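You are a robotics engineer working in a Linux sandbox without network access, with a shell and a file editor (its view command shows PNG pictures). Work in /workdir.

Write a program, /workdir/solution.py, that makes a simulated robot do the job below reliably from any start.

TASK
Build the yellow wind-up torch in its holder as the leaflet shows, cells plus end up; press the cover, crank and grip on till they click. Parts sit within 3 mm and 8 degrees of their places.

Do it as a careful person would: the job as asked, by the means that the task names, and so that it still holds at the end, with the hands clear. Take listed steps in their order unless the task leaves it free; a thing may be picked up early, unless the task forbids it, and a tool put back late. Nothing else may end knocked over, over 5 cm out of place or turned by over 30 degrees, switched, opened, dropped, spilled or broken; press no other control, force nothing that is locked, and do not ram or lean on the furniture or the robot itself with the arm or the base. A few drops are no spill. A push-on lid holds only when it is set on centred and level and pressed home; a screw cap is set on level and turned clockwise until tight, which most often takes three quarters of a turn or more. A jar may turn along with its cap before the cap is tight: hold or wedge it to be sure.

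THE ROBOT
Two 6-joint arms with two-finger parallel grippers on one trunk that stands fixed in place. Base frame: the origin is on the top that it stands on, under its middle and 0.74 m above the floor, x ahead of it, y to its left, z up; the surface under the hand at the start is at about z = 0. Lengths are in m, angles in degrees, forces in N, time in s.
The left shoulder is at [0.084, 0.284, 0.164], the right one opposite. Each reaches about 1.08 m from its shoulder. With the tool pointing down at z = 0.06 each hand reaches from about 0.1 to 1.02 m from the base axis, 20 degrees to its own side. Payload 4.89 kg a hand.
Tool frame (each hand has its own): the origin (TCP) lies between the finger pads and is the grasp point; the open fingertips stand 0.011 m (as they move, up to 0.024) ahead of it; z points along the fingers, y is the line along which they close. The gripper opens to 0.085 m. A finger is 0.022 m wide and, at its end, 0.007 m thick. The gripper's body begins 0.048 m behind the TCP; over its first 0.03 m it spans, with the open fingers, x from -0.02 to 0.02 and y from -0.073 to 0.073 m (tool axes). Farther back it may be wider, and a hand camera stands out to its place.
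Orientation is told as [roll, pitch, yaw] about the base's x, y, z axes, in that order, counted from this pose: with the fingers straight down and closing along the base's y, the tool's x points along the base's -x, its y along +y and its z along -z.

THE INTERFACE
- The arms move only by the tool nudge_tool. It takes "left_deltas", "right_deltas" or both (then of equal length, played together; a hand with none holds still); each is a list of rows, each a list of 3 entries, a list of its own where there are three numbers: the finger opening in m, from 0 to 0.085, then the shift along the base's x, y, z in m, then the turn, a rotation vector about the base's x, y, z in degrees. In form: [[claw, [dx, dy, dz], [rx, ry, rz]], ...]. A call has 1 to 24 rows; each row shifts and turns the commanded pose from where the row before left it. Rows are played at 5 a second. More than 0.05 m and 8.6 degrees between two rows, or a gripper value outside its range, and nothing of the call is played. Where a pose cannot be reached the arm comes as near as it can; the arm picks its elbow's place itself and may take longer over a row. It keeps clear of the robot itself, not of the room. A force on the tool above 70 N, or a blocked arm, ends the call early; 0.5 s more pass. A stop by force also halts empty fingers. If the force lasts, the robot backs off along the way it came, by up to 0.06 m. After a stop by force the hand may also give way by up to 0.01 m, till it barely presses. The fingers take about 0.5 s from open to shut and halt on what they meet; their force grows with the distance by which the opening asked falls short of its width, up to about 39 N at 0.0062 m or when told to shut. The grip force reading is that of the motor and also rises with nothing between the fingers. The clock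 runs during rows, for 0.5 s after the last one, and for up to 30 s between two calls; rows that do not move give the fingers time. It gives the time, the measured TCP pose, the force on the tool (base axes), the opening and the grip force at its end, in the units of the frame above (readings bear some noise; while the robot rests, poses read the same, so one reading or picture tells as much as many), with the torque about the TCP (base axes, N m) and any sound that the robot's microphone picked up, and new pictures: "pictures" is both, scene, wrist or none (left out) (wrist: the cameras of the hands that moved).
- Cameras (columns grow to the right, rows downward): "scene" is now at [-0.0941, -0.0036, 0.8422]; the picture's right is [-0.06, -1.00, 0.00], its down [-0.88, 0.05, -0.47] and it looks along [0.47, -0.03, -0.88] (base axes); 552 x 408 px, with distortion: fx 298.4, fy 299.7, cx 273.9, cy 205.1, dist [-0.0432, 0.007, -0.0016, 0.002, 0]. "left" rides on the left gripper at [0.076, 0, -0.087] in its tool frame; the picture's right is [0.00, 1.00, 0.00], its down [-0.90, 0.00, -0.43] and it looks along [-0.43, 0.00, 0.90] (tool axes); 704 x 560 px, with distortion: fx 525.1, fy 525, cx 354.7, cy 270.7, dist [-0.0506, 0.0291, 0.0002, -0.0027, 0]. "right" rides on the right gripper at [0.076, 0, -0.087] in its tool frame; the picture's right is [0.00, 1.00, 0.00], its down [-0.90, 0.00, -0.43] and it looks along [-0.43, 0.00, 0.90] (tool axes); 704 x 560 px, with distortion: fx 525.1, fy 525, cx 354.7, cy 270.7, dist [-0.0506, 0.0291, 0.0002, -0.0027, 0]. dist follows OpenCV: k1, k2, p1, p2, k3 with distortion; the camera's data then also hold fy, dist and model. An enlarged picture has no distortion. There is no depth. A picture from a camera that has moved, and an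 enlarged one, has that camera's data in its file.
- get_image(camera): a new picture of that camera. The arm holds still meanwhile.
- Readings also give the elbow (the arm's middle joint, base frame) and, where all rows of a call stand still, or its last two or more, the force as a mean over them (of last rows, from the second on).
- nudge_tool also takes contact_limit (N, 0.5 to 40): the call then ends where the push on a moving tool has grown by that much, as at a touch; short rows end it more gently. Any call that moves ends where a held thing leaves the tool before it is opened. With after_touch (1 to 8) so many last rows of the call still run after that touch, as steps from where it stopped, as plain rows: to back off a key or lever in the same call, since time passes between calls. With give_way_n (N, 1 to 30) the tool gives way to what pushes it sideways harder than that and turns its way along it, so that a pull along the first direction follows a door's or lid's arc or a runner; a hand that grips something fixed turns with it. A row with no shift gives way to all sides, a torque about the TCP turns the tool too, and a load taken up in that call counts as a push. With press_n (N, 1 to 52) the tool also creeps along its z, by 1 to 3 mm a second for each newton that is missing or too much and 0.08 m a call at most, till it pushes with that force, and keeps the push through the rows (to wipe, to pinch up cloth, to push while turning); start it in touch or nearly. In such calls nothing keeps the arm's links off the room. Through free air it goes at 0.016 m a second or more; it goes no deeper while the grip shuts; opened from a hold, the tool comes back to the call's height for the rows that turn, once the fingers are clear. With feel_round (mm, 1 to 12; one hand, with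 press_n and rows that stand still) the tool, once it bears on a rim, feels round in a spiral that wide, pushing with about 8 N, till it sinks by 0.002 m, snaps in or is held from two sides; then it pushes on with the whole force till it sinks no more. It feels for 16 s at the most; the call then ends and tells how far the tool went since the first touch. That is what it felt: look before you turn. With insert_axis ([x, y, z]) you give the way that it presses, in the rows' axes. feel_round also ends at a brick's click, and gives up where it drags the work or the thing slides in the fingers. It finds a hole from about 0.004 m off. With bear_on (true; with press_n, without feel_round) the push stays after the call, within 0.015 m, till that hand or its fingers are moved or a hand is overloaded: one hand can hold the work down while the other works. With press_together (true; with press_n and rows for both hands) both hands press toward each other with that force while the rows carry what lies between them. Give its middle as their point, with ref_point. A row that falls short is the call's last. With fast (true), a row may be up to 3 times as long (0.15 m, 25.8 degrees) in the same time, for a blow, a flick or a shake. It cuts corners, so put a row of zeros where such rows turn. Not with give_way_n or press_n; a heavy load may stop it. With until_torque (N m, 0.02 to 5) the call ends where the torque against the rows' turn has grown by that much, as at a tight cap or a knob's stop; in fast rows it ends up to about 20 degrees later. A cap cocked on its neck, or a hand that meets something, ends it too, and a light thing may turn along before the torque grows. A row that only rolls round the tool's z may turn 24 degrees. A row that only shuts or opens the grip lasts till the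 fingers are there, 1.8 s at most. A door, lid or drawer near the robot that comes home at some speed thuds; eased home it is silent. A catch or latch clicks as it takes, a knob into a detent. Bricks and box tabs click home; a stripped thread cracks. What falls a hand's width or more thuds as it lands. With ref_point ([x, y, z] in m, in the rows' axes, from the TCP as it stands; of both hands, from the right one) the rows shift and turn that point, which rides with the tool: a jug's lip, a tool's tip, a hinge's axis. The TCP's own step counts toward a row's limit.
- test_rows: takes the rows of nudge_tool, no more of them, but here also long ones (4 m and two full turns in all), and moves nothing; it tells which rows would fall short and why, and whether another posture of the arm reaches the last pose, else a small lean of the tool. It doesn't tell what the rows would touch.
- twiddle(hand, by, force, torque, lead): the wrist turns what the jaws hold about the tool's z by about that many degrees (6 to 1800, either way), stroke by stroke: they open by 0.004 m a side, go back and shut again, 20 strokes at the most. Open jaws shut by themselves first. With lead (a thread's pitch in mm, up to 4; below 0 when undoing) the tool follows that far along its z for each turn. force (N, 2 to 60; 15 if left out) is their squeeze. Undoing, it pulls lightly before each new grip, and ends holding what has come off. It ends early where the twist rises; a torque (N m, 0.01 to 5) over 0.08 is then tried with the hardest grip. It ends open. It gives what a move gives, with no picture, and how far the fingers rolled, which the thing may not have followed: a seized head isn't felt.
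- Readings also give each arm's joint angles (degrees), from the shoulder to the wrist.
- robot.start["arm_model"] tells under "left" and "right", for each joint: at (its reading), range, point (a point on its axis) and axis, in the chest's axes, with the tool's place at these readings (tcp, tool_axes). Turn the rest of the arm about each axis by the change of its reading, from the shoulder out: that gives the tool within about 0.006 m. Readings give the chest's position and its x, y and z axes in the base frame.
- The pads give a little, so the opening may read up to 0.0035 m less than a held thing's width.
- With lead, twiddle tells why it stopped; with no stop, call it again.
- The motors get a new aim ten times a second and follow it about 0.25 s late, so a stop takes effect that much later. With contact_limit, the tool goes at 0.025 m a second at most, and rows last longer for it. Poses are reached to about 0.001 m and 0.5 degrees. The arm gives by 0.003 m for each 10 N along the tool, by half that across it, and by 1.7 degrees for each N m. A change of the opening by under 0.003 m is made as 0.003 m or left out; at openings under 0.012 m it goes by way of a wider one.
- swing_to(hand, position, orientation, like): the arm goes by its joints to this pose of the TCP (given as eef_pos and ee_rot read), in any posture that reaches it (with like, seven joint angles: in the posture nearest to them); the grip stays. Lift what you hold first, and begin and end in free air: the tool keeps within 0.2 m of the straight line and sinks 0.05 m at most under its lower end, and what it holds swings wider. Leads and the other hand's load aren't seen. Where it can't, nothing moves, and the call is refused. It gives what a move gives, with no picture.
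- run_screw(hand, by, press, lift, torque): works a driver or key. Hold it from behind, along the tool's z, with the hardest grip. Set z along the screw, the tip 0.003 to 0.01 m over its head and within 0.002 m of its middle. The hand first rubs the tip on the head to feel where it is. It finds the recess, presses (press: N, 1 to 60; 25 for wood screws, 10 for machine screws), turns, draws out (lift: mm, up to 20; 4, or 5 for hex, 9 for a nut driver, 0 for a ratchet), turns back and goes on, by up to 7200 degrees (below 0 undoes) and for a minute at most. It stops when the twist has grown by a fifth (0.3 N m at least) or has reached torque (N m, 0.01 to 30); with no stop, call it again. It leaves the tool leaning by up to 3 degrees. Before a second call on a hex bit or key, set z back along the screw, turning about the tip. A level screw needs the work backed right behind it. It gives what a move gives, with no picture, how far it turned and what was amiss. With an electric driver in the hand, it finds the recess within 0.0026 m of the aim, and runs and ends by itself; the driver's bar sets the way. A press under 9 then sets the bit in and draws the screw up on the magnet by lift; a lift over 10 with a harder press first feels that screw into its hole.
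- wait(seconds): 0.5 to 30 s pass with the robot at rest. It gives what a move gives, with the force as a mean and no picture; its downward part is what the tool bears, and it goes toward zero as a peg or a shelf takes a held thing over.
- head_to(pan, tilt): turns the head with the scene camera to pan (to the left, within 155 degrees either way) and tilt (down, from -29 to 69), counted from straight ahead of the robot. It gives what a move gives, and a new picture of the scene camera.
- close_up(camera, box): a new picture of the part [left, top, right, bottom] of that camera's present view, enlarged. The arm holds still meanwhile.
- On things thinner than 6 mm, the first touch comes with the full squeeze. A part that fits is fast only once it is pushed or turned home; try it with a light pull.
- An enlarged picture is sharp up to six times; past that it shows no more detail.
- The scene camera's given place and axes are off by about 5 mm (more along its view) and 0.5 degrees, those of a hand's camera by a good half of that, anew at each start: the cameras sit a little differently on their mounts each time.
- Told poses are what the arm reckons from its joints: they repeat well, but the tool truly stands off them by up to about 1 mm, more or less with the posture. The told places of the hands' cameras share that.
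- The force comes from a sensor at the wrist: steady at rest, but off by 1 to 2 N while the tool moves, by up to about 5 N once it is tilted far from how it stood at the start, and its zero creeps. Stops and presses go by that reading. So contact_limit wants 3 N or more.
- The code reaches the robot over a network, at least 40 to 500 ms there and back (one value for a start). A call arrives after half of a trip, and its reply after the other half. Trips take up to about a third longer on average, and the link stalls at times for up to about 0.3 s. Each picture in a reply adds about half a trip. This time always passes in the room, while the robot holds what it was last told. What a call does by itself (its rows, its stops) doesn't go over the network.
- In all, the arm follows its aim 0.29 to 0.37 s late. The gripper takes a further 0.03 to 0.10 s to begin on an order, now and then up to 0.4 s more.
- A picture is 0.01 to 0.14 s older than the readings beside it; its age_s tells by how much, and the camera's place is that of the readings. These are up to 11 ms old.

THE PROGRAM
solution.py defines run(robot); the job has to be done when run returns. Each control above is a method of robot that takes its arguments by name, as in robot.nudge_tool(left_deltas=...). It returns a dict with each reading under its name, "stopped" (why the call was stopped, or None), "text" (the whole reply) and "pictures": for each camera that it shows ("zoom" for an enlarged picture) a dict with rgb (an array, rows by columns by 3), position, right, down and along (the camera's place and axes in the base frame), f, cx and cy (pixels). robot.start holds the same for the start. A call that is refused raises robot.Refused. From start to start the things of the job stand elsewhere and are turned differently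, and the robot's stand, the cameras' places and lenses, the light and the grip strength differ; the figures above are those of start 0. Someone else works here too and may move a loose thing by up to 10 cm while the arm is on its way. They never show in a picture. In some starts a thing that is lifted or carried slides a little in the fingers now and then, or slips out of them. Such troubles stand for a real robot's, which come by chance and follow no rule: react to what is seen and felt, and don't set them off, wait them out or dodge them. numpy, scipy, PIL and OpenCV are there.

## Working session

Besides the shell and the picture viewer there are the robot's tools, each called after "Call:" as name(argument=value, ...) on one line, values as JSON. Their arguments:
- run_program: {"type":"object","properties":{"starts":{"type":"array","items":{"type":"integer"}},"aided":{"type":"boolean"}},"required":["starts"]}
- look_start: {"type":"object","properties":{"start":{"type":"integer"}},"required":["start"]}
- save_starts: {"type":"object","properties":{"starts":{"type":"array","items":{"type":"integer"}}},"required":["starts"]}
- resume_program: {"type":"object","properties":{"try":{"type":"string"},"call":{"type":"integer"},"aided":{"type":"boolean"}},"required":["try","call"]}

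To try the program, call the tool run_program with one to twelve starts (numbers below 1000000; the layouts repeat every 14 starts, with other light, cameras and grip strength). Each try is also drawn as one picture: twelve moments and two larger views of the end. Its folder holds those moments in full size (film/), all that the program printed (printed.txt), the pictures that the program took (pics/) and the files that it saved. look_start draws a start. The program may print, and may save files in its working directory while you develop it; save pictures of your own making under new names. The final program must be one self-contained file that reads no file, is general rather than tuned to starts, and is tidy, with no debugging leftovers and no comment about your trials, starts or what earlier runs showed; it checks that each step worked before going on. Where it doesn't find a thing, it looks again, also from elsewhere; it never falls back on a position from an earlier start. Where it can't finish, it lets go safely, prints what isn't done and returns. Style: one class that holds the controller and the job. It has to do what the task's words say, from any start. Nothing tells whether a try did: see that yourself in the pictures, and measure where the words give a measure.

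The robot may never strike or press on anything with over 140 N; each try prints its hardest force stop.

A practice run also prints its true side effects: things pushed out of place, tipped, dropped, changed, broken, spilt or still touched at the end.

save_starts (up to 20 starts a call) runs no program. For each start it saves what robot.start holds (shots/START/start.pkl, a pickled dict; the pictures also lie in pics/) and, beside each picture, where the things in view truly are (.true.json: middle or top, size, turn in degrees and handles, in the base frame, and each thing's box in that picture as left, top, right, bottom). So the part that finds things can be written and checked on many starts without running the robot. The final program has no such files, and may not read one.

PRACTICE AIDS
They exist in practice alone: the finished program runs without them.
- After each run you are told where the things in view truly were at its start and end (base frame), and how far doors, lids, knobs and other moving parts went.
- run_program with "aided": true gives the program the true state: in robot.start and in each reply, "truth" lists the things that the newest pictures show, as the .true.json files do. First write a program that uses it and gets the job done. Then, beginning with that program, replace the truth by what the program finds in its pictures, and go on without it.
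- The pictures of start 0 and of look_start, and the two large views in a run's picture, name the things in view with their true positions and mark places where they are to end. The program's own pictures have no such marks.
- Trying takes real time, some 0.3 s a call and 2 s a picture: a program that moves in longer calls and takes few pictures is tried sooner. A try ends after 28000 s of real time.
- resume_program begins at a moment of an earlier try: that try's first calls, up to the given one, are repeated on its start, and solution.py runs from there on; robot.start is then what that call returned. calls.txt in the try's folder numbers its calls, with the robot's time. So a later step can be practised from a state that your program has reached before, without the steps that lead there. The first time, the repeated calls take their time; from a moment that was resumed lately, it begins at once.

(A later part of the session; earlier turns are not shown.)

```bash
cd /workdir && ls && wc -l src/*.py && cat final.py && cat devsol.sh && cat src/80_job.py
```

```text
__pycache__
ba.py
build.sh
dev.py
devsol.sh
dv.py
final.py
fitdev.py
geo.py
hd.py
kin.py
lg.sh
main.py
mont.py
mv.py
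par.sh
pics
rs.py
runs
shots
solution.py
src
start0
sv.py
tmp
vm.py
    65 src/10_head.py
   198 src/20_arm.py
   124 src/30_shapes.py
   169 src/35_parts.py
   304 src/40_vision.py
   124 src/45_survey.py
   173 src/47_hunt.py
   108 src/50_grasps.py
   294 src/60_motion.py
   255 src/70_seeing.py
   510 src/80_job.py
  2324 total
"""Strips the development lines from main.py and writes solution.py."""
import re,sys
out=[]
for l in open('/workdir/main.py'):
    t=l.strip()
    if re.match(r'self\.(note|say|stock|keep|keep_views)\(',t) or t.startswith(('if DEBUG','DEBUG =')): continue
    out.append(l.replace(' and not DEBUG',''))
s=''.join(out); assert 'DEBUG' not in s and 'self.say' not in s and 'self.note' not in s
compile(s,'s','exec'); open(sys.argv[1] if len(sys.argv)>1 else '/workdir/solution.py','w').write(s)
sh /workdir/build.sh
cat > /workdir/solution.py <<'F'
import sys; sys.path.insert(0,'/workdir')
from dv import *
def run(robot): dev_run(robot)
F

    # Choosing how to hold a part

    def boxes_beside(self, name):
        return [slab(pose @ frame((KINDS[other].low + KINDS[other].high) / 2), KINDS[other].high - KINDS[other].low, 0, 4 * MM)
                for other, pose in self.poses.items() if other != name]

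    def low_obstacles(self):
        """The boxes round the things on the table, and a layer over it that holds those not yet seen."""
        return [slab(frame((0.15, 0, -0.017)), (2, 2, 0.1)), *self.boxes_beside(self.held)]

    def load_spheres(self):
        if not self.held:
            return np.zeros((0, 5))
        low, high = KINDS[self.held].low, KINDS[self.held].high
        axes = [np.linspace(a + 0.003, b - 0.003, int((b - a) / 0.025) + 2) for a, b in zip(low, high)]
        points = apply(self.in_hand, list(itertools.product(*axes)))
        return np.hstack([points, np.tile((0.004, 0.05), (len(points), 1))])

    def clouds_beside(self, name):
        return np.vstack([apply(pose, KINDS[other].cloud) for other, pose in self.poses.items() if other != name])

    def finger_gaps(self, name, hands, narrowest, widest):
        """For poses of the hand, the least gap of the fingers from the table and the things beside the named one."""
        tips, points = np.array([apply(hand, fingertips(narrowest, widest)) for hand in hands]), self.clouds_beside(name)
        low, high = tips.min(axis=(0, 1)) - (0.06, 0.06, 0.01), tips.max(axis=(0, 1)) + 0.07
        points = points[((points > low) & (points < high)).all(axis=1)]
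        return np.array([finger_distances(apply(inverse(hand), points[points[:, 2] > floor - 0.01]), narrowest, widest)
                         .min(initial=floor + MM) for hand, floor in zip(hands, tips[..., 2].min(axis=1))])

    def arm_gaps(self, name, hand, states, opening):
        return self.clearance(hand, states, self.obstacles(hand), [TABLE, *self.boxes_beside(name)],
                              hand_spheres(opening), reaching=True)

    def arm_costs(self, name, hand, flipped, ways, opening):
        """For some ways of the hand to a part, how awkward they are for an arm in a posture."""
        states = np.array([[state_from_pose(hand, pose, flipped) for pose in way] for way in ways])
        gaps = self.arm_gaps(name, hand, states.reshape(-1, 6), opening).reshape(len(ways), -1).min(axis=1)
        sight = np.linspace(0, self.mounts[hand][:3, 3], 12)
        blind = slab_distances(MAST, np.array([[apply(pose, sight) for pose in way] for way in ways])).min(axis=(1, 2, 3)) < 0
        costs = 4 * np.exp(-np.abs(gaps) / 0.008) + (states[:, 0, 5] / 150) ** 4 + 6 * blind
        for state in (state for other, state in self.shunned if other == hand):
            costs += 8 * np.exp(-np.linalg.norm((states[:, 0] - state) * STATE_WEIGHTS, axis=1) / 0.04)
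        return np.where(gaps > 0, costs, np.inf)

    def shun(self, pose):
        """Makes plans avoid a pose of the working hand that did not work out."""
        self.shunned.append((self.hand, self.state_at(pose)))

    def costs(self, name, ways, narrowest, widest):
        """The same for each arm and posture, with the risk of touching other things added."""
        gaps = np.min([self.finger_gaps(name, [way[k] for way in ways], narrowest, widest) for k in (0, 2)], axis=0)
        risks = touch_risks(gaps)
        return {arm: risks + self.arm_costs(name, *arm, ways, widest) if gaps.max() > 0 else risks for arm in ARMS}

    def change_cost(self, hand, flipped):
        return 1.5 * flipped + 2 * (hand != self.hand or flipped != self.flipped())

    def headroom(self, name, goal):
        """How far above a pose a part is carried, so as to clear all that is built."""
        top = max(extent(KINDS[other], self.poses[other])[1][2] for other in ["holder", *self.built])
        return max(top + 0.012, 0.042) - extent(KINDS[name], goal)[0][2]

    def way_down(self, name, goal, grasps):
        """For some grasps, the poses of the hand from a part's goal up to the height at which it is carried."""
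        rises = np.linspace(0, self.headroom(name, goal), 3)
        return [[moved(goal @ grasp, rise * UP) for rise in rises] for grasp in grasps]

    @staticmethod
    def grasp_pose(hold, yaw, tilt):
        """The hand's pose in a part's frame; a leaning hand holds it near the pads' lower corner."""
        corner = 0.007 * np.clip(tilt / 20, -1, 1)
        rise = (0.011 - abs(corner)) * abs(np.sin(np.radians(tilt)))
        return frame((hold.x, 0, hold.height + rise), yaw, tilt) @ frame((-corner, 0, tip_depth(hold.width)))

    def plans(self, name, start, goals, tilts, seating=True):
        """Ways to take a part at a pose and to set it at one of some goals, the best first."""
        entry, result = KINDS[name], []
        for hold, tilt in itertools.product(entry.holds, tilts):
            yaws = range(0, 360, 10) if hold.yaw is None else (hold.yaw, hold.yaw + 180)
            grasps = [self.grasp_pose(hold, yaw, tilt) for yaw in yaws]
            taking = self.costs(name, [way_up(start @ grasp) for grasp in grasps], hold.width, hold.width + TAKING_PLAY)
            if all(np.isinf(costs).all() for costs in taking.values()):
                continue
            for number, goal in enumerate(goals):
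                leaving = self.costs(name, self.way_down(name, goal, grasps), hold.width, hold.width + LEAVING_PLAY)
                for arm, i in itertools.product(taking, range(len(grasps))):
                    j = i if entry.period else leaving[arm].argmin()
                    cost = taking[arm][i] + leaving[arm][j] + self.change_cost(*arm) + abs(tilt) / 10 + hold.cost
                    if np.isfinite(cost):
                        result.append(SimpleNamespace(
                            cost=cost, arm=arm, width=hold.width, start=start, grasp=grasps[i], flat=False, play=TAKING_PLAY,
                            goal=goal, release=goal @ grasps[j], number=number, seating=seating))
        return sorted(result, key=lambda plan: plan.cost)

    def seats(self, name):
        entry = KINDS[name]
        return turned(self.poses[entry.host] @ entry.seat, (0, 180) if entry.period == 180 else (0,))

    def free_spots(self, name, attitude, step):
        """Poses on the table, turned in steps from an attitude, at which a part would have room; the best first."""
        entry, others, spots = KINDS[name], cKDTree(self.clouds_beside(name)[:, :2]), []
        fixed = [*MAST, *FEET, self.leaflet_slab(), slab(self.poses["holder"] @ frame((0, -0.42, 0)), (2, 0.4, 1)),
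                 *bay_round(self.poses["holder"])]
        places = np.array(list(itertools.product(np.arange(0.13, 0.33, 0.02), np.arange(-0.28, 0.281, 0.02), [0])))
        for yaw in range(0, 360, step):
            pose = grounded(entry, frame(yaw=yaw) @ attitude)
            points = apply(pose, entry.cloud[::len(entry.cloud) // 150 + 1]) + places[:, None]
            rooms = np.minimum(others.query(points[..., :2], distance_upper_bound=0.05)[0],
                               slab_distances(fixed, points).min(axis=2)).min(axis=1)
            spots += [(np.hypot(place[0] - 0.26, place[1]) / 8 - min(room, 0.04), moved(pose, place))
                      for place, room in zip(places, rooms) if room > 0.014]
        return [spot for _, spot in sorted(spots, key=lambda pair: pair[0])]

    def scattered_spots(self, name, step, count):
        """The best few spots, well apart, at which a part could stand."""
        spots = {}
        for spot in self.free_spots(name, np.eye(4), step):
            spots.setdefault((round(spot[0, 3] / 0.1), round(spot[1, 3] / 0.12), round(yaw_of(spot))), spot)
        return list(spots.values())[:count]

    def upright_plans(self, name):
        """Ways to take a standing part straight to its seat or, where that is awkward, first to a handier spot."""
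        start, seats = self.poses[name], self.seats(name)
        options = self.plans(name, start, seats, (0,))
        if options and options[0].cost < 13:
            return options
        spots, onward = self.scattered_spots(name, *((90, 20) if KINDS[name].period else (360, 8))), []
        for tilts in ((0,), *TILTS):
            options += self.plans(name, start, seats, [tilt for tilt in tilts if tilt])
            if any(plan.cost < 11 for plan in options):
                break
            if not any(cost < 11 for cost, _ in onward):
                onward += [(plan.cost, spot) for spot in spots for plan in self.plans(name, spot, seats, tilts[-2:])[:1]]
                onward = sorted(onward, key=lambda pair: pair[0])[:8]
            for plan in self.plans(name, start, [spot for _, spot in onward], tilts, seating=False):
                plan.cost += onward[plan.number][0] + 1
                options.append(plan)
            if any(plan.cost < 13 for plan in options):
                break
        return options

    def release_costs(self, name, arms):
        """For some arms and each pitch of the hand, how awkward it is to let go of a part somewhere in the open."""
        places = [apply(spot, middle_of(KINDS[name])) * (1, 1, 0) for spot in self.scattered_spots(name, 90, 24)]
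        places = np.unique(np.round([*places, (0.28, 0, 0)], 2), axis=0)
        ways = [[frame(place + height * UP, yaw, pitch) for height in np.array([0, 0.05]) + max(depth + 0.004, 0.025)]
                for pitch, depth in zip(PITCHES[::3], BODY_DEPTHS[::3]) for place in places for yaw in range(0, 360, 45)]
        costs = {arm: self.arm_costs(name, *arm, ways, 0.04).reshape(len(PITCHES[::3]), -1).min(axis=1) for arm in arms}
        return {arm: np.interp(PITCHES, PITCHES[::3], costs[arm].clip(0, 60)) for arm in arms}

    def rescue_plans(self, name, count):
        """Ways to pinch a part however it lies, so as to put it down in the open and nearer to upright."""
        entry, start, options, result = KINDS[name], self.poses[name], {}, []
        points, others, leaving = apply(start, entry.cloud), self.clouds_beside(name), self.release_costs(name, ARMS)
        crowded = cKDTree(others).query(points)[0].min() < 0.012
        for hand, width, depth, gap in pinches(entry, start, others, self.random, count):
            tilts, risks, _ = settings(entry, inverse(hand) @ start, width)
            lever = abs(apply(inverse(hand), points.mean(axis=0))[0])
            costs = 16 + tilts / (9 if crowded else 3) + risks + lever / 0.01 + 10 * MM / depth + tilt_of(hand) / 20
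            costs = {arm: (costs + leaving[arm]).min() + self.change_cost(*arm) for arm in ARMS}
            option = min(costs.values()) + touch_risks(gap), costs, hand, width
            heading = tuple(np.rint(6 * hand[:3, 1:3]).ravel())
            options[heading] = min(options.get(heading, option), option, key=lambda option: option[0])
        for least, costs, hand, width in sorted(options.values(), key=lambda option: option[0]):
            if any(plan.cost < least for plan in result):
                break
            for flat, play in itertools.product((False, True)[:1 + (tilt_of(hand) > 35)], (TAKING_PLAY, TIGHT_PLAY)):
                way, opening = way_up(hand, flat), width + play
                if min(finger_distances(apply(inverse(pose), points), opening, opening).min() for pose in way) > play / 5:
                    result += [SimpleNamespace(cost=costs[arm] + extra + flat + 3 * (play == TIGHT_PLAY), arm=arm, width=width,
                                               play=play, flat=flat, start=start, grasp=inverse(start) @ hand, goal=None, seating=False)
                               for arm, (extra,) in self.costs(name, [way], width, opening).items() if np.isfinite(extra)]
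        return result

    def choose(self, name):
        options = self.upright_plans(name) if tilt_of(self.poses[name]) < UPRIGHT else []
        for count, good in ((3000, 28), (12000, 45)):
            if not any(plan.cost < good for plan in options):
                options += self.rescue_plans(name, count)
        return min(options, key=lambda plan: plan.cost, default=None)

    # Handling a part

    def prepare(self, name, plan):
        """Makes sure that the hand can get to where it is to let go, and measures the seat while nothing hides it."""
        if plan.goal is None:
            return True
        above = moved(plan.release, self.headroom(name, plan.goal) * UP)
        self.opening[self.hand] = plan.width + LEAVING_PLAY
        if not self.travel(above, [plan.release]):
            self.shun(plan.release)
            return False
        if plan.seating:
            self.rest()
            self.sight_host(name)
        return True

    def take(self, name, plan):
        """Grasps a part and lifts it; tells whether it is in the hand. A part that is gone is forgotten."""
        entry, opening = KINDS[name], plan.width + plan.play
        self.opening[self.hand] = opening
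        grasp, low, out, high = way_up(plan.start @ plan.grasp, plan.flat)
        if not self.travel(high, [out, low, grasp]):
            self.shun(grasp)
            return False
        self.rest()
        view = self.look_at(name, 0.012)
        pose, score = match_either_way(view, entry, plan.start, 0.01, 6)
        self.note(view, name, pose, score)
        if score < (0.42 if entry.teeth or name in self.last_seen else 0.52):
            self.shun(grasp)
            self.forget(name)
            return False
        self.poses[name] = pose if entry.period else pose @ frame(yaw=-yaw_of(inverse(plan.start) @ pose))
        grasp, low, out, high = way_up(self.poses[name] @ plan.grasp, plan.flat)
        if np.linalg.norm(difference(self.pose(), high)[1]) > 20:
            return False
        if not self.travel(high, [out, low, grasp]):
            self.shun(grasp)
            return False
        if self.glide(low, 0.005, [out], contact_limit=6):
            self.glide(grasp, 0.004, contact_limit=6)
        if np.linalg.norm(difference(self.pose(), grasp)[0]) < 2.5 * MM:
            if plan.goal is None:
                self.set_fingers(plan.width - 3 * MM)
                self.say("first width", self.width() * 1000, plan.width * 1000, self.force(), self.reading[self.hand + "_grasp_force"])
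            if self.width() > plan.width - 2.5 * MM and self.force()[2] < 15:
                self.set_fingers(0)
            self.say("width", self.width() * 1000, self.force())
            if self.opening[self.hand] == 0 and abs(self.width() - plan.width + MM) < 3 * MM:
                self.sight_hold(name)
                self.nudge(self.rows_along([self.pose(), low], 0.004) + self.rows_along([low, out, high], 0.012))
                if self.holding():
                    return True
            self.set_fingers(opening)
        self.say("take failed", inverse(grasp) @ self.pose(), self.force())
        back = [pose for pose in (low, out, high) if difference(self.pose(), pose)[0] @ (high - grasp)[:3, 3] > 0]
        self.nudge(self.rows_along([self.pose(), *back], 0.01))
        self.shun(grasp)
        self.forget(name)
        return False

    def forget(self, name):
        if name in self.poses:
            self.last_seen[name] = self.pose_of(name)
            del self.poses[name]

    def holding(self):
        """Tells whether a part is still between the fingers; one that has slipped out is forgotten."""
        if self.held and self.width() < self.held_width - 2.5 * MM:
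            self.say("LOST", self.held, self.width() * 1000, self.pose_of(self.held))
            self.forget(self.held)
            self.held = None
        return bool(self.held)

    def place(self, name, plan):
        """Sets the held part at the plan's goal and lets go, but only once it is in its guides; gives how far
        above the goal it then was, or None if it did not get there."""
        entry, height = KINDS[name], self.headroom(name, plan.goal)
        guide = entry.entry * plan.seating
        if not self.travel(moved(plan.release, height * UP), [plan.release]):
            return None
        for offset in (0, 0, MM, -MM) if plan.seating else (0,):
            self.rest()
            if not (self.holding() and self.check_hold()):
                return None
            goal = self.seats(name)[plan.number] if plan.seating else plan.goal
            aimed = moved(goal, offset * unit(self.pose()[:3, 0] * (1, 1, 0)))
            if not entry.period:
                aimed = aimed @ frame(yaw=yaw_of(inverse(goal) @ self.pose_of(name)))
            hand = aimed @ inverse(self.in_hand)
            above, near = moved(hand, height * UP), moved(hand, (guide + 3 * MM) * UP)
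            if not self.has_room(name, hand, above):
                return None
            clear = MM * goal[:3, 0] * (name == "cover" and plan.seating)
            if self.glide(moved(above, clear)) and self.glide(near, 0.005, [moved(near, clear)], contact_limit=6):
                if not entry.large:
                    self.aim(near, self.in_hand[:3, 3])
                self.say("  near", (inverse(goal) @ self.pose_of(name)))
                self.lower(guide + (3 if name == "button" else 5) * MM, 5)
                self.say("  low", (inverse(goal) @ self.pose_of(name)), self.force())
                self.ease()
                if self.holding() and self.check_hold():
                    x, y, gap = self.pose_of(name)[:3, 3] - aimed[:3, 3]
                    self.say("  offset", inverse(goal) @ self.pose_of(name), self.force())
                    if gap < np.clip(guide - 3 * MM, 2 * MM, 5.5 * MM) and np.hypot(x, y) < 2 * MM or gap < 6 * MM and not plan.seating:
                        self.let_go(plan, goal)
                        return gap
            self.rise(above[2, 3] - self.pose()[2, 3], 0.01)
        return None

    def has_room(self, name, hand, above):
        """Tells whether the hand, with the part as it now lies in it, fits at a pose and above it."""
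        opening = self.held_width + LEAVING_PLAY
        gaps = self.arm_gaps(name, self.hand, [self.state_at(hand), self.state_at(above)], opening)
        self.say("  room", gaps * 1000, self.finger_gaps(name, [hand], self.held_width, opening) * 1000)
        return gaps.min() > -0.006 and self.finger_gaps(name, [hand], self.held_width, opening)[0] > -MM

    def ease(self):
        """Takes back a push on what is under the hand, so that it does not sink when it lets go."""
        if self.force()[2] > 3:
            self.nudge([(round(self.force()[2] / STIFFNESS / MM - 0.3) * MM * UP, np.zeros(3)), STILL])

    def let_go(self, plan, goal):
        name, self.held = self.held, None
        self.poses[name] = goal
        self.set_fingers(plan.width + LEAVING_PLAY)
        low, high = extent(KINDS[name], goal)
        self.rise(max(self.headroom(name, goal), high[2] - low[2] + 0.012), 0.01)

    def put_down(self):
        """Sets the held part on the table as near to upright as may be, where there is room for it and the hand."""
        name, width, grasp = self.held, self.held_width + MM, inverse(self.in_hand)
        arm = self.hand, self.flipped()
        tilts, risks, falls = settings(KINDS[name], self.in_hand, width)
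        order = np.argsort(tilts / 3 + risks + self.release_costs(name, [arm])[arm])
        goals, costs = [], []
        for k in {(round(tilts[k] / 30), PITCHES[k] // 12): k for k in order[20::-1]}.values():
            attitude = frame(pitch=PITCHES[k]) @ self.in_hand
            spots = self.free_spots(name, attitude if tilt_of(attitude) > 3 else frame(yaw=yaw_of(attitude)), 30)[:900:3]
            goals += [moved(spot, falls[k] * UP) for spot in spots]
            costs += [tilts[k] / 3 + risks[k] + rank / 100 for rank in range(len(spots))]
        ways = [self.way_down(name, goal, [grasp])[0] for goal in goals]
        for _ in range(5 * bool(goals)):
            totals = costs + self.arm_costs(name, *arm, ways, width + LEAVING_PLAY)
            plan = SimpleNamespace(width=width, goal=goals[totals.argmin()], release=ways[totals.argmin()][0], seating=False)
            self.say("put down", name, plan.goal, plan.release, totals.min())
            if self.place(name, plan) is not None or not self.holding():
                break
            self.shun(plan.release)
        if self.held:
            self.lower(extent(KINDS[name], self.pose_of(name))[0][2] + 0.01, 5, 0.003)
            self.ease()
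            self.let_go(SimpleNamespace(width=width), self.pose_of(name))
        if name in self.poses and tilt_of(self.poses[name]) > 0.01:
            self.forget(name)

    def approach(self, name, goals, opening):
        """Brings an empty hand to just above the handiest of some poses at a part; gives that pose, or None."""
        ways = [[moved(goal, rise * UP) for rise in (0, 0.012, 0.03)] for goal in goals]
        for _ in range(5):
            cost, arm, number = min((cost + 3 * self.change_cost(*arm), arm, number)
                                    for arm, costs in self.costs(name, ways, opening, opening).items()
                                    for number, cost in enumerate(costs))
            if np.isinf(cost):
                break
            self.take_up(*arm)
            goal, near, high = ways[number]
            self.opening[self.hand] = opening
            if self.travel(high, [goal]) and self.glide(near, 0.005, contact_limit=6):
                return goal
            self.shun(goal)
        return None

    def press(self, name):
        """Pushes a part home with the shut fingertips; tells whether it clicked or came down to its seat."""
        entry, snaps = KINDS[name], self.snaps
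        spot = apply(self.poses[name], entry.press) + tip_depth(0) * UP
        home = self.approach(name, turned(frame(spot), range(0, 360, 15)), 0)
        if home is None:
            return False
        self.lower(0.014, 6)
        for _ in range(16):
            gap, force = self.pose()[2, 3] - home[2, 3], self.force()[2]
            self.say("  press", gap * 1000, self.force(), self.snaps)
            done = self.snaps > snaps if entry.clicks else gap < 0.7 * MM and force > 2
            if done or force > 56 or gap < -2.5 * MM - force * 0.05 * MM:
                break
            self.nudge([(on_grid(self.force() * (1, 1, 0) / STIFFNESS / 2, SHIFT_GRID) - 2 * MM * UP, np.zeros(3))])
        self.rise(0.03 + force / STIFFNESS, 0.01)
        self.set_fingers(0.04)
        return done or (force > 56 and gap < 0.7 * MM)

    def shove(self, name):
        """Drags a part that no pinch gets at, with the shut fingertips on its top, to where it has more room."""
        entry, pose = KINDS[name], self.poses[name]
        points = apply(pose, entry.cloud)
        top = points[points[:, 2] > points[:, 2].max() - 0.5 * MM].mean(axis=0) + tip_depth(0) * UP
        hands = [frame(top, yaw) @ frame((x * MM, y * MM, 0)) for yaw in range(0, 360, 15) for x in (0, -8, 8) for y in (0, -5, 5)]
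        for shift in free_shifts(entry, pose, self.clouds_beside(name), self.random):
            gaps = np.min([self.finger_gaps(name, [moved(hand, share * shift) for hand in hands], 0, 0) for share in (0, 0.5, 1)], axis=0)
            self.say("  shove", shift * 1000, (gaps > 0.5 * MM).sum())
            if gaps.max() < 0.5 * MM:
                continue
            if self.approach(name, [hands[k] for k in np.flatnonzero(gaps >= 0.5 * MM)], 0) is not None:
                if self.lower(0.016, 4):
                    self.nudge([(-MM * UP, np.zeros(3)), STILL])
                    self.say("  shoving", self.pose(), self.force())
                    self.move(moved(self.pose(), 1.3 * shift), 2 * MM, contact_limit=10)
                    self.say("  shoved", self.pose(), self.force())
                self.rise(0.03, 0.01)
            break
        self.forget(name)

    def take_up(self, hand, flipped):
        self.use_arm(hand, flipped)
        if hand not in self.calibrated:
            self.calibrate()

    # The job

    def guided(self, name):
        """The seat in whose guides a part stands, if any, and how far above that seat it is."""
        entry = KINDS[name]
        for seat in self.seats(name):
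            offset = inverse(seat) @ self.poses[name]
            if (np.linalg.norm(offset[:2, 3]) < 2 * MM and tilt_of(offset) < 6 and offset[2, 3] < entry.entry + 2 * MM
                    and (abs(yaw_of(offset)) < 5 or not entry.period)):
                return seat, offset[2, 3]
        return None, None

    def secure(self, name, gap, snaps):
        """Presses a part that is in its guides if it is not yet home; tells whether it then sits right."""
        entry = KINDS[name]
        self.built.append(name)
        home = self.snaps > snaps if entry.clicks else gap < MM
        home = home or entry.press is None or self.press(name)
        self.say("home", home)
        if home and (entry.clicks and self.snaps > snaps or self.inspect(name)):
            return True
        self.say("NOT SECURE", name)
        self.built.remove(name)
        self.forget(name)
        return False

    def fit(self, name):
        """Carries out one step of the leaflet."""
        self.shunned, snaps, pressed = [], self.snaps, False
        for _ in range(24):
            if name not in self.poses:
                self.find(name)
                seat, gap = self.guided(name)
                self.say("found", name, self.poses[name], "guided", gap)
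                if seat is not None and gap < MM and (self.snaps > snaps or not KINDS[name].clicks):
                    self.poses[name] = seat
                    self.built.append(name)
                    return
                if seat is not None and not pressed:
                    self.poses[name], pressed = seat, True
                    if self.secure(name, gap, snaps):
                        return
                    continue
            plan = self.choose(name)
            if plan is None:
                self.say("NO PLAN", name)
                self.shove(name)
                continue
            self.say("==", name, plan.arm, "cost", float(plan.cost), "seating", plan.seating, plan.grasp, plan.goal)
            self.take_up(*plan.arm)
            if not (self.prepare(name, plan) and self.take(name, plan)):
                continue
            gap, pressed = None if plan.goal is None else self.place(name, plan), False
            if gap is None and self.holding():
                if plan.goal is not None:
                    self.shun(plan.release)
                self.put_down()
            elif gap is not None and plan.seating and self.secure(name, gap, snaps):
                return
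        raise RuntimeError(f"the {name} could not be fitted")

    def straighten_crank(self):
        """If the crank has swung aside, turns it toward the lens end by shutting the fingers on its grip."""
        seat, grip = self.seats("crank")[0], KINDS["grip"]
        goals = [seat @ grip.seat @ self.grasp_pose(grip.holds[0], yaw + slant, 0) for yaw in (0, 180) for slant in (0, -20, 20)]
        for _ in range(3):
            self.rest()
            view = self.look_at("crank", 0.01)
            pose, score = match(view, KINDS["crank"], self.poses["crank"], 3 * MM, 15)
            self.note(view, "crank", pose, score)
            self.say("  crank", inverse(seat) @ pose)
            if score > 0.45 and abs(yaw_of(inverse(seat) @ pose)) < 2.5:
                return
            goal = self.approach("grip", goals, 0.036)
            if goal is not None and self.glide(goal, 0.004, contact_limit=6):
                self.set_fingers(grip.holds[0].width - 2 * MM)
                self.say("  straighten", self.width() * 1000, self.force())
                self.set_fingers(0.036)
                self.poses["crank"], self.poses["grip"] = seat, seat @ grip.seat
            self.rise(0.03, 0.01)
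        print("The crank may not point straight at the lens end.")

    def build(self):
        self.park_both()
        self.get_bearings()
        for name in STEPS:
            self.keep(name)
            self.fit(name)
        self.keep("end")
        self.straighten_crank()

    def withdraw(self):
        """Sets down what is still held and takes the hands away."""
        if self.hand and self.holding():
            self.put_down()
        self.park()

    def run(self):
        for stage in (self.build, self.withdraw):
            try:
                stage()
            except (RuntimeError, self.robot.Refused) as trouble:
                self.keep("fail")
                print(f"Stopped: {trouble}.")
        missing = [name for name in STEPS if name not in self.built]
        print(f"Not fitted: {', '.join(missing)}." if missing else "The torch is built.")


def run(robot):
    TorchBuilder(robot).run()
```

```bash
cd /workdir && cat src/10_head.py src/70_seeing.py
```

```text
"""Builds the wind-up torch in its holder, step by step as the leaflet shows.

Poses are 4 x 4 matrices in the base frame. A hand's frame has its origin at the TCP, z up along
the fingers and y along their closing line. One arm works while the other is parked out of the way.
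"""
import itertools
from types import SimpleNamespace

import cv2
import numpy as np
from scipy import ndimage
from scipy.optimize import least_squares
from scipy.spatial import ConvexHull, cKDTree
from scipy.spatial.transform import Rotation

DEBUG = False
MM = 0.001
UP = np.array([0.0, 0.0, 1.0])
HANDS = ("left", "right")
ARMS = list(itertools.product(HANDS, (False, True)))


def frame(position=(0, 0, 0), yaw=0.0, pitch=0.0, roll=0.0):
    pose = np.eye(4)
    pose[:3, :3] = Rotation.from_euler("xyz", [roll, pitch, yaw], degrees=True).as_matrix()
    pose[:3, 3] = position
    return pose


def moved(pose, shift):
    result = pose.copy()
    result[:3, 3] += shift
    return result


def apply(pose, points):
    return np.asarray(points) @ pose[:3, :3].T + pose[:3, 3]


def inverse(pose):
    return np.linalg.inv(pose)


def yaw_of(pose):
    return np.degrees(np.arctan2(pose[1, 0], pose[0, 0]))


def tilt_of(pose):
    return np.degrees(np.arccos(np.clip(pose[2, 2], -1, 1)))


def wrapped(angle, period=360.0):
    return (angle + period / 2) % period - period / 2


def unit(vectors):
    return vectors / (np.linalg.norm(vectors, axis=-1, keepdims=True) + 1e-12)


def difference(pose, goal):
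    """The shift and the rotation vector (degrees) that take pose to goal."""
    turn = Rotation.from_matrix(goal[:3, :3] @ pose[:3, :3].T).as_rotvec(degrees=True)
    return goal[:3, 3] - pose[:3, 3], turn



    # Seeing with the scene camera

    def scene_views(self):
        """The whole scene, and a sharp view straight down on the table, with the arms out of the way."""
        self.park()
        self.reading = self.robot.head_to(pan=0, tilt=69)
        lens = self.reading["pictures"]["scene"]
        camera = camera_of(lens)
        xs, ys = np.linspace(*TABLE_AREA, 4).T
        tiles = [list(itertools.product(xs[i:i + 2], ys[j:j + 2], [0])) for i in range(3) for j in range(3)]
        wide = enlarge(self.robot, "scene", lens, camera, [(-0.1, -2, 0), (1, 2, 0)])
        return wide, overhead([enlarge(self.robot, "scene", lens, camera, tile) for tile in tiles], *TABLE_AREA)

    def get_bearings(self):
        """Finds the holder and the leaflet, lines the cameras up on the holder, and finds the parts."""
        for _ in range(3):
            wide, view = self.scene_views()
            seen = find_holder(view)
            if seen is not None:
                wide.camera = moved(wide.camera, -seen[2, 3] * UP)
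                self.poses["holder"] = moved(seen, -seen[2, 3] * UP)
                self.leaflet = find_leaflet(wide, self.poses["holder"])
            if self.leaflet is not None:
                break
        else:
            raise RuntimeError("the holder or the leaflet is not in sight")
        self.say("holder", seen, "leaflet", self.leaflet)
        self.leaflet = inverse(self.poses["holder"]) @ self.leaflet
        self.use_arm("right", False)
        self.calibrate()
        self.scene_error = self.poses["holder"] @ inverse(seen)
        self.first_edges = ndimage.maximum_filter(edge_maps(view) > 0.3, (1, 3, 3))
        self.take_stock(view)

    def surroundings(self):
        """The triangles of the robot and the leaflet, and of what lies beyond the table's edge."""
        holder = self.poses["holder"]
        return np.concatenate([ROBOT_SHAPE.triangles, apply(holder @ self.leaflet, LEAFLET.triangles),
                               apply(holder, OFF_THE_TABLE.triangles)])

    def loose(self):
        return [name for name in self.poses if name not in ["holder", *self.built]]

    def take_stock(self, view):
        """Finds the things that stand loose in an overhead view, first where they were seen before."""
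        view.camera = self.scene_error @ view.camera
        hide(view, self.surroundings(), 5 * MM)
        for name in ["holder", *self.built]:
            hide(view, apply(self.poses[name], KINDS[name].rough.triangles), 2 * MM)
        names = [name for name in LOOKING_ORDER if name not in self.built]
        self.poses.update(find_loose(view, names, {name: self.poses[name] for name in self.loose()}))
        self.stock(view, names)

    # Seeing with the hands' cameras

    def look(self, points, ignore=()):
        """A close-up of some points by the working hand's camera; other known things may hide parts of it."""
        camera = self.pose() @ self.mounts[self.hand]
        view = enlarge(self.robot, self.hand, self.lenses[self.hand], camera, points)
        view.hidden = [apply(self.pose(), finger_triangles(self.width()))]
        for name in self.poses:
            pose = self.pose_of(name)
            if name not in ignore and np.linalg.norm(pose[:2, 3] - np.mean(points, axis=0)[:2]) < 0.16:
                view.hidden.append(apply(pose, KINDS[name].rough.triangles))
        return view

    def look_at(self, name, margin):
        return self.look(apply(self.pose_of(name), corners_of(KINDS[name], margin + 2 * MM)), [name])

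    def pose_of(self, name):
        return self.pose() @ self.in_hand if name == self.held else self.poses[name]

    def calibrate(self):
        """Finds how the working hand's camera sits on its mount, from views of its fingers and of the holder."""
        hand, entry = self.hand, KINDS["holder"]
        self.opening[hand] = VIEWING_OPENING
        views = []
        for yaw, height in ((0, 0.12), (120, 0.07), (180, 0.13), (-120, 0.08), (-60, 0.13), (60, 0.1), (150, 0.1), (-150, 0.1)):
            above = frame(self.poses["holder"][:3, 3] + (0, 0, height + 0.02 * bool(self.built)), yaw)
            if len(views) < 5 and self.travel(above @ frame((-0.025, 0, 0))):
                self.rest()
                views.append((self.pose(), self.look_at("holder", 0.02)))
        tool, pads = self.pose(), pads_shape(self.width())
        view = self.look(apply(tool, pads.triangles.reshape(-1, 3)))
        view.hidden = []
        found = search(coarsened(view, tool, 0.2), pads, [tool @ frame((0, 0, z * MM)) for z in range(-7, 8)], 7 * MM)[0]
        found = refine([view], pads, found, (2, 2, 2, 0.5, 0.5, 0.5), (6, 4, 3, 2))
        self.say("pads", support([view], pads, found), inverse(tool) @ found)
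        found = inverse(view.camera) @ found
        mount, holder = moved(self.mounts[hand], -(self.mounts[hand] @ found)[:3, 3]), self.poses["holder"]
        for reach, turn in ((0.025, 2), (2 * MM, 0)):
            sightings = []
            for tool, view in views:
                view.camera = tool @ mount
                pose, score = match(view, entry, holder, reach, turn, (3, 3, 2, 0.7, 0.7, 2))
                self.note(view, "holder", pose, score) if not turn else 0
                if score > 0.35:
                    sightings.append((tool, inverse(view.camera) @ pose))
            if len(sightings) < 3:
                raise RuntimeError(f"the {hand} hand's camera does not see the holder")
            mount, holder = fit_mount(self.mounts[hand], found, sightings)
        self.say("mount", inverse(self.mounts[hand]) @ mount, "holder", holder)
        self.mounts[hand] = mount
        self.calibrated.add(hand)
        self.shift_assembly(holder @ inverse(self.poses["holder"]))

    def shift_assembly(self, change):
        for member in ["holder", *self.built]:
            self.poses[member] = change @ self.poses[member]

    def sight_host(self, name):
        """Measures the place of what a part goes onto, by way of all that bears it."""
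        host = KINDS[name].host
        shell = "cover" if "cover" in self.built else "case"
        members = list(dict.fromkeys(member for member in ("holder", shell, host) if member in ["holder", *self.built]))
        before, ring = self.poses[host], circle(max(0.05, KINDS[name].high[0] + 0.03), 8)
        view = self.look(apply(before @ KINDS[name].seat, np.column_stack([ring, np.zeros(8)])), members)
        whole = joined(*(placed(KINDS[member].rough, inverse(before) @ self.poses[member]) for member in members))
        medium = coarsened(view, before, 0.22)
        pose = search(coarsened(view, before, 0.3), whole, turned(before, (0, -0.7, 0.7)), 4 * MM)[0]
        pose = refine([medium], whole, pose, LEVEL, (4, 3, 2))
        self.note(view, host, pose, support([medium], whole, pose), whole)
        if support([medium], whole, pose) < 0.35:
            return
        self.shift_assembly(pose @ inverse(before))
        view.hidden += [apply(self.poses[member], KINDS[member].rough.triangles) for member in members if member != host]
        medium.hidden, entry = view.hidden, KINDS[host]
        if host not in ("holder", "case"):
            pose = search(medium, entry.rough, turned(pose, turns_of(entry, 3, MM)), 2.5 * MM)[0]
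        pose = refine([view], entry.rough, pose, (1, 1, 0.05, 0.02, 0.02, bool(entry.period)), (4, 3, 2))
        self.say("  host alone", inverse(self.poses[host]) @ pose, support([medium], entry.rough, pose))
        self.note(view, host, pose, support([medium], entry.rough, pose), entry.rough) if host not in ("holder", "case") else 0
        if support([medium], entry.rough, pose) > 0.4:
            self.poses[host] = pose

    def views_of(self, points, name):
        """Views of some points, where a part may lie, by a hand's camera from three places well apart."""
        leans = np.array([(-12, 0), (0, 0), (25, 0), (45, 0), (0, 20), (0, -20)])
        poses = [frame(np.mean(points, axis=0), yaw) @ frame((0, 0, 0), 0, *lean) @ frame((0.03, 0, 0.11))
                 for yaw in range(0, 360, 20) for lean in leans]
        costs = {arm: self.arm_costs(name, *arm, [[pose] for pose in poses], 0.05) + np.tile((0, 0, 2, 3, 2, 2), 18) for arm in ARMS}
        arm = min(ARMS, key=lambda arm: np.sort(costs[arm].clip(0, 20))[:24].mean() + 2 * self.change_cost(*arm))
        costs, views = costs[arm] + self.random.random(len(poses)), []
        if np.isinf(costs.min()):
            return views
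        self.take_up(*arm)
        self.opening[self.hand] = VIEWING_OPENING
        eyes = np.array([(pose @ self.mounts[self.hand])[:3, 3] for pose in poses])
        for _ in range(8):
            apart = np.min([np.linalg.norm(eyes - view.camera[:3, 3], axis=1) for view in views] + [np.full(len(eyes), 0.16)], axis=0)
            turns = np.abs([self.state_at(pose)[5] - self.state()[5] for pose in poses])
            choice = np.argmin(costs - 60 * apart + turns / 150)
            if len(views) == 3 or np.isinf(costs[choice]):
                break
            costs[choice] = np.inf
            if self.travel(poses[choice]):
                self.rest()
                views.append(self.look(points, [name]))
                views[-1].hidden[0] = np.concatenate([apply(self.pose(), GRIPPER_SHAPE.triangles), self.surroundings()])
        return views

    def places_near(self, name, spot, reach):
        """Views round a spot by a hand's camera, and the places within reach (m) at which they may show a part."""
        views = self.views_of(spot + reach * np.vstack([np.eye(3), -np.eye(3)]) * (1, 1, 0.5), name)
        self.keep_views("wide" if reach > 0.12 else "close", name, views, spot)
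        if len(views) < 2:
            return views, []
        return views, likely_places(views, KINDS[name], spot - reach, spot + reach, self.poses, self.loose())

    def fits_near(self, name, spot):
        """Poses that a part may have near a spot, each with how well it fits."""
        size = size_of(KINDS[name])
        views, places = self.places_near(name, spot, 0.035 + size / 2)
        self.say("  places", *[place * 1000 for place in places])
        aside = [place + (*shift, 0) for place in places[:1] for shift in circle(size / 4, 4)]
        for place in places[:3] + aside:
            pose, score = make_out(views, KINDS[name], place, self.poses)
            self.note(views[0], name, pose, score)
            yield pose, score

    def spots_for(self, name):
        """Where a missing part may be: where it was last seen, where the scene camera sees it or anything new,
        and wherever a hand's camera sees something strange on its way over the table."""
        entry = KINDS[name]
        last = apply(self.last_seen.get(name, self.poses["holder"]), middle_of(entry))
        under = self.clouds_beside(name)
        last[2] = min(last[2], under[np.linalg.norm(under[:, :2] - last[:2], axis=1) < 0.02, 2].max(initial=0) + 0.008)
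        if name in self.last_seen:
            yield last
        view = self.scene_views()[1]
        self.take_stock(view)
        if name in self.poses:
            yield apply(self.poses.pop(name), middle_of(entry))
        changes = likely_places([view], entry, *TABLE_AREA, self.poses, self.loose(), self.first_edges)
        self.say("  changes", *[place * 1000 for place in changes])
        yield from changes
        if name not in self.last_seen:
            yield from (apply(pose, middle_of(entry)) for pose in guesses(view, entry, 2))
        stops = lattice((0.02, 0.17, 0.32), np.linspace(-0.36, 0.36, 6), [0.01]).reshape(-1, 3)
        for stop in [last, *sorted(stops, key=lambda stop: np.linalg.norm(stop - last))]:
            yield from self.places_near(name, stop, 0.14)[1][:2]

    def find(self, name):
        """Looks for a missing part; the longer that takes, the less clear a fit will do."""
        entry, best, count = KINDS[name], (None, 0.0), 0
        for spot in self.spots_for(name):
            for fit in self.fits_near(name, spot):
                if fit[1] > 0.38 and entry.large and np.linalg.norm(apply(fit[0], middle_of(entry)) - spot) > 0.03:
                    fit = max(fit, next(self.fits_near(name, apply(fit[0], middle_of(entry))), fit), key=lambda fit: fit[1])
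                best, count = max(best, fit, key=lambda fit: fit[1]), count + 1
                if best[1] > max(0.38, 0.54 + 0.06 * entry.large - 0.012 * count):
                    self.poses[name] = tidied(entry, best[0])
                    return
        raise RuntimeError(f"the {name} is nowhere to be seen")

    def sight_hold(self, name):
        """Measures how a part that has not yet been lifted lies in the shut fingers."""
        view = self.look_at(name, 7 * MM)
        pose, score = match(view, KINDS[name], self.poses[name], 5 * MM, 4)
        self.note(view, name, pose, score)
        if score > 0.35:
            self.sight_bias = inverse(pose) @ settle(view, KINDS[name], pose, FREE)[0]
        else:
            pose, self.sight_bias = self.poses[name], np.eye(4)
        self.held, self.held_width, self.in_hand = name, self.width(), inverse(self.pose()) @ pose
        self.say("  in hand", self.in_hand, "bias", self.sight_bias)

    def check_hold(self):
        """Looks at the part in the hand and follows it if it has slid; tells whether it was made out."""
        entry, expected = KINDS[self.held], self.pose_of(self.held) @ self.sight_bias
        view = self.look_at(self.held, 6 * MM)
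        pose, score = settle(view, entry, expected, FREE)
        if score < 0.58:
            lower = [settle(view, entry, moved(expected, -drop * MM * UP), FREE) for drop in (2, 4, 6)]
            pose, score = max([(pose, score), *(fit for fit in lower if fit[1] > score + 0.06)], key=lambda fit: fit[1])
        points = corners_of(entry) * (1 if entry.period else UP)
        slide = np.abs(project(view, apply(pose, points)) - project(view, apply(expected, points))).mean(axis=0).max()
        slide *= pixel_size(view, pose[:3, 3])
        self.note(view, self.held, pose, score)
        self.say("  slide", float(slide * 1000), difference(expected, pose)[0] * 1000, difference(expected, pose)[1])
        if slide > 0.3 * MM and score > 0.35:
            self.in_hand = inverse(self.pose()) @ pose @ inverse(self.sight_bias)
        return score > 0.35

    def inspect(self, name):
        """Looks whether a part lies where it was put."""
        self.rest()
        entry, view = KINDS[name], self.look_at(name, 6 * MM)
        pose, score = match(view, entry, self.poses[name], 3 * MM, 3)
        offset = inverse(self.poses[name]) @ pose
        self.note(view, name, pose, score)
        self.say("  inspect", offset)
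        return (score > (0.38 if entry.teeth else 0.47) and np.linalg.norm(offset[:2, 3]) < 2.2 * MM
                and (not entry.period or abs(yaw_of(offset)) < 4))
```

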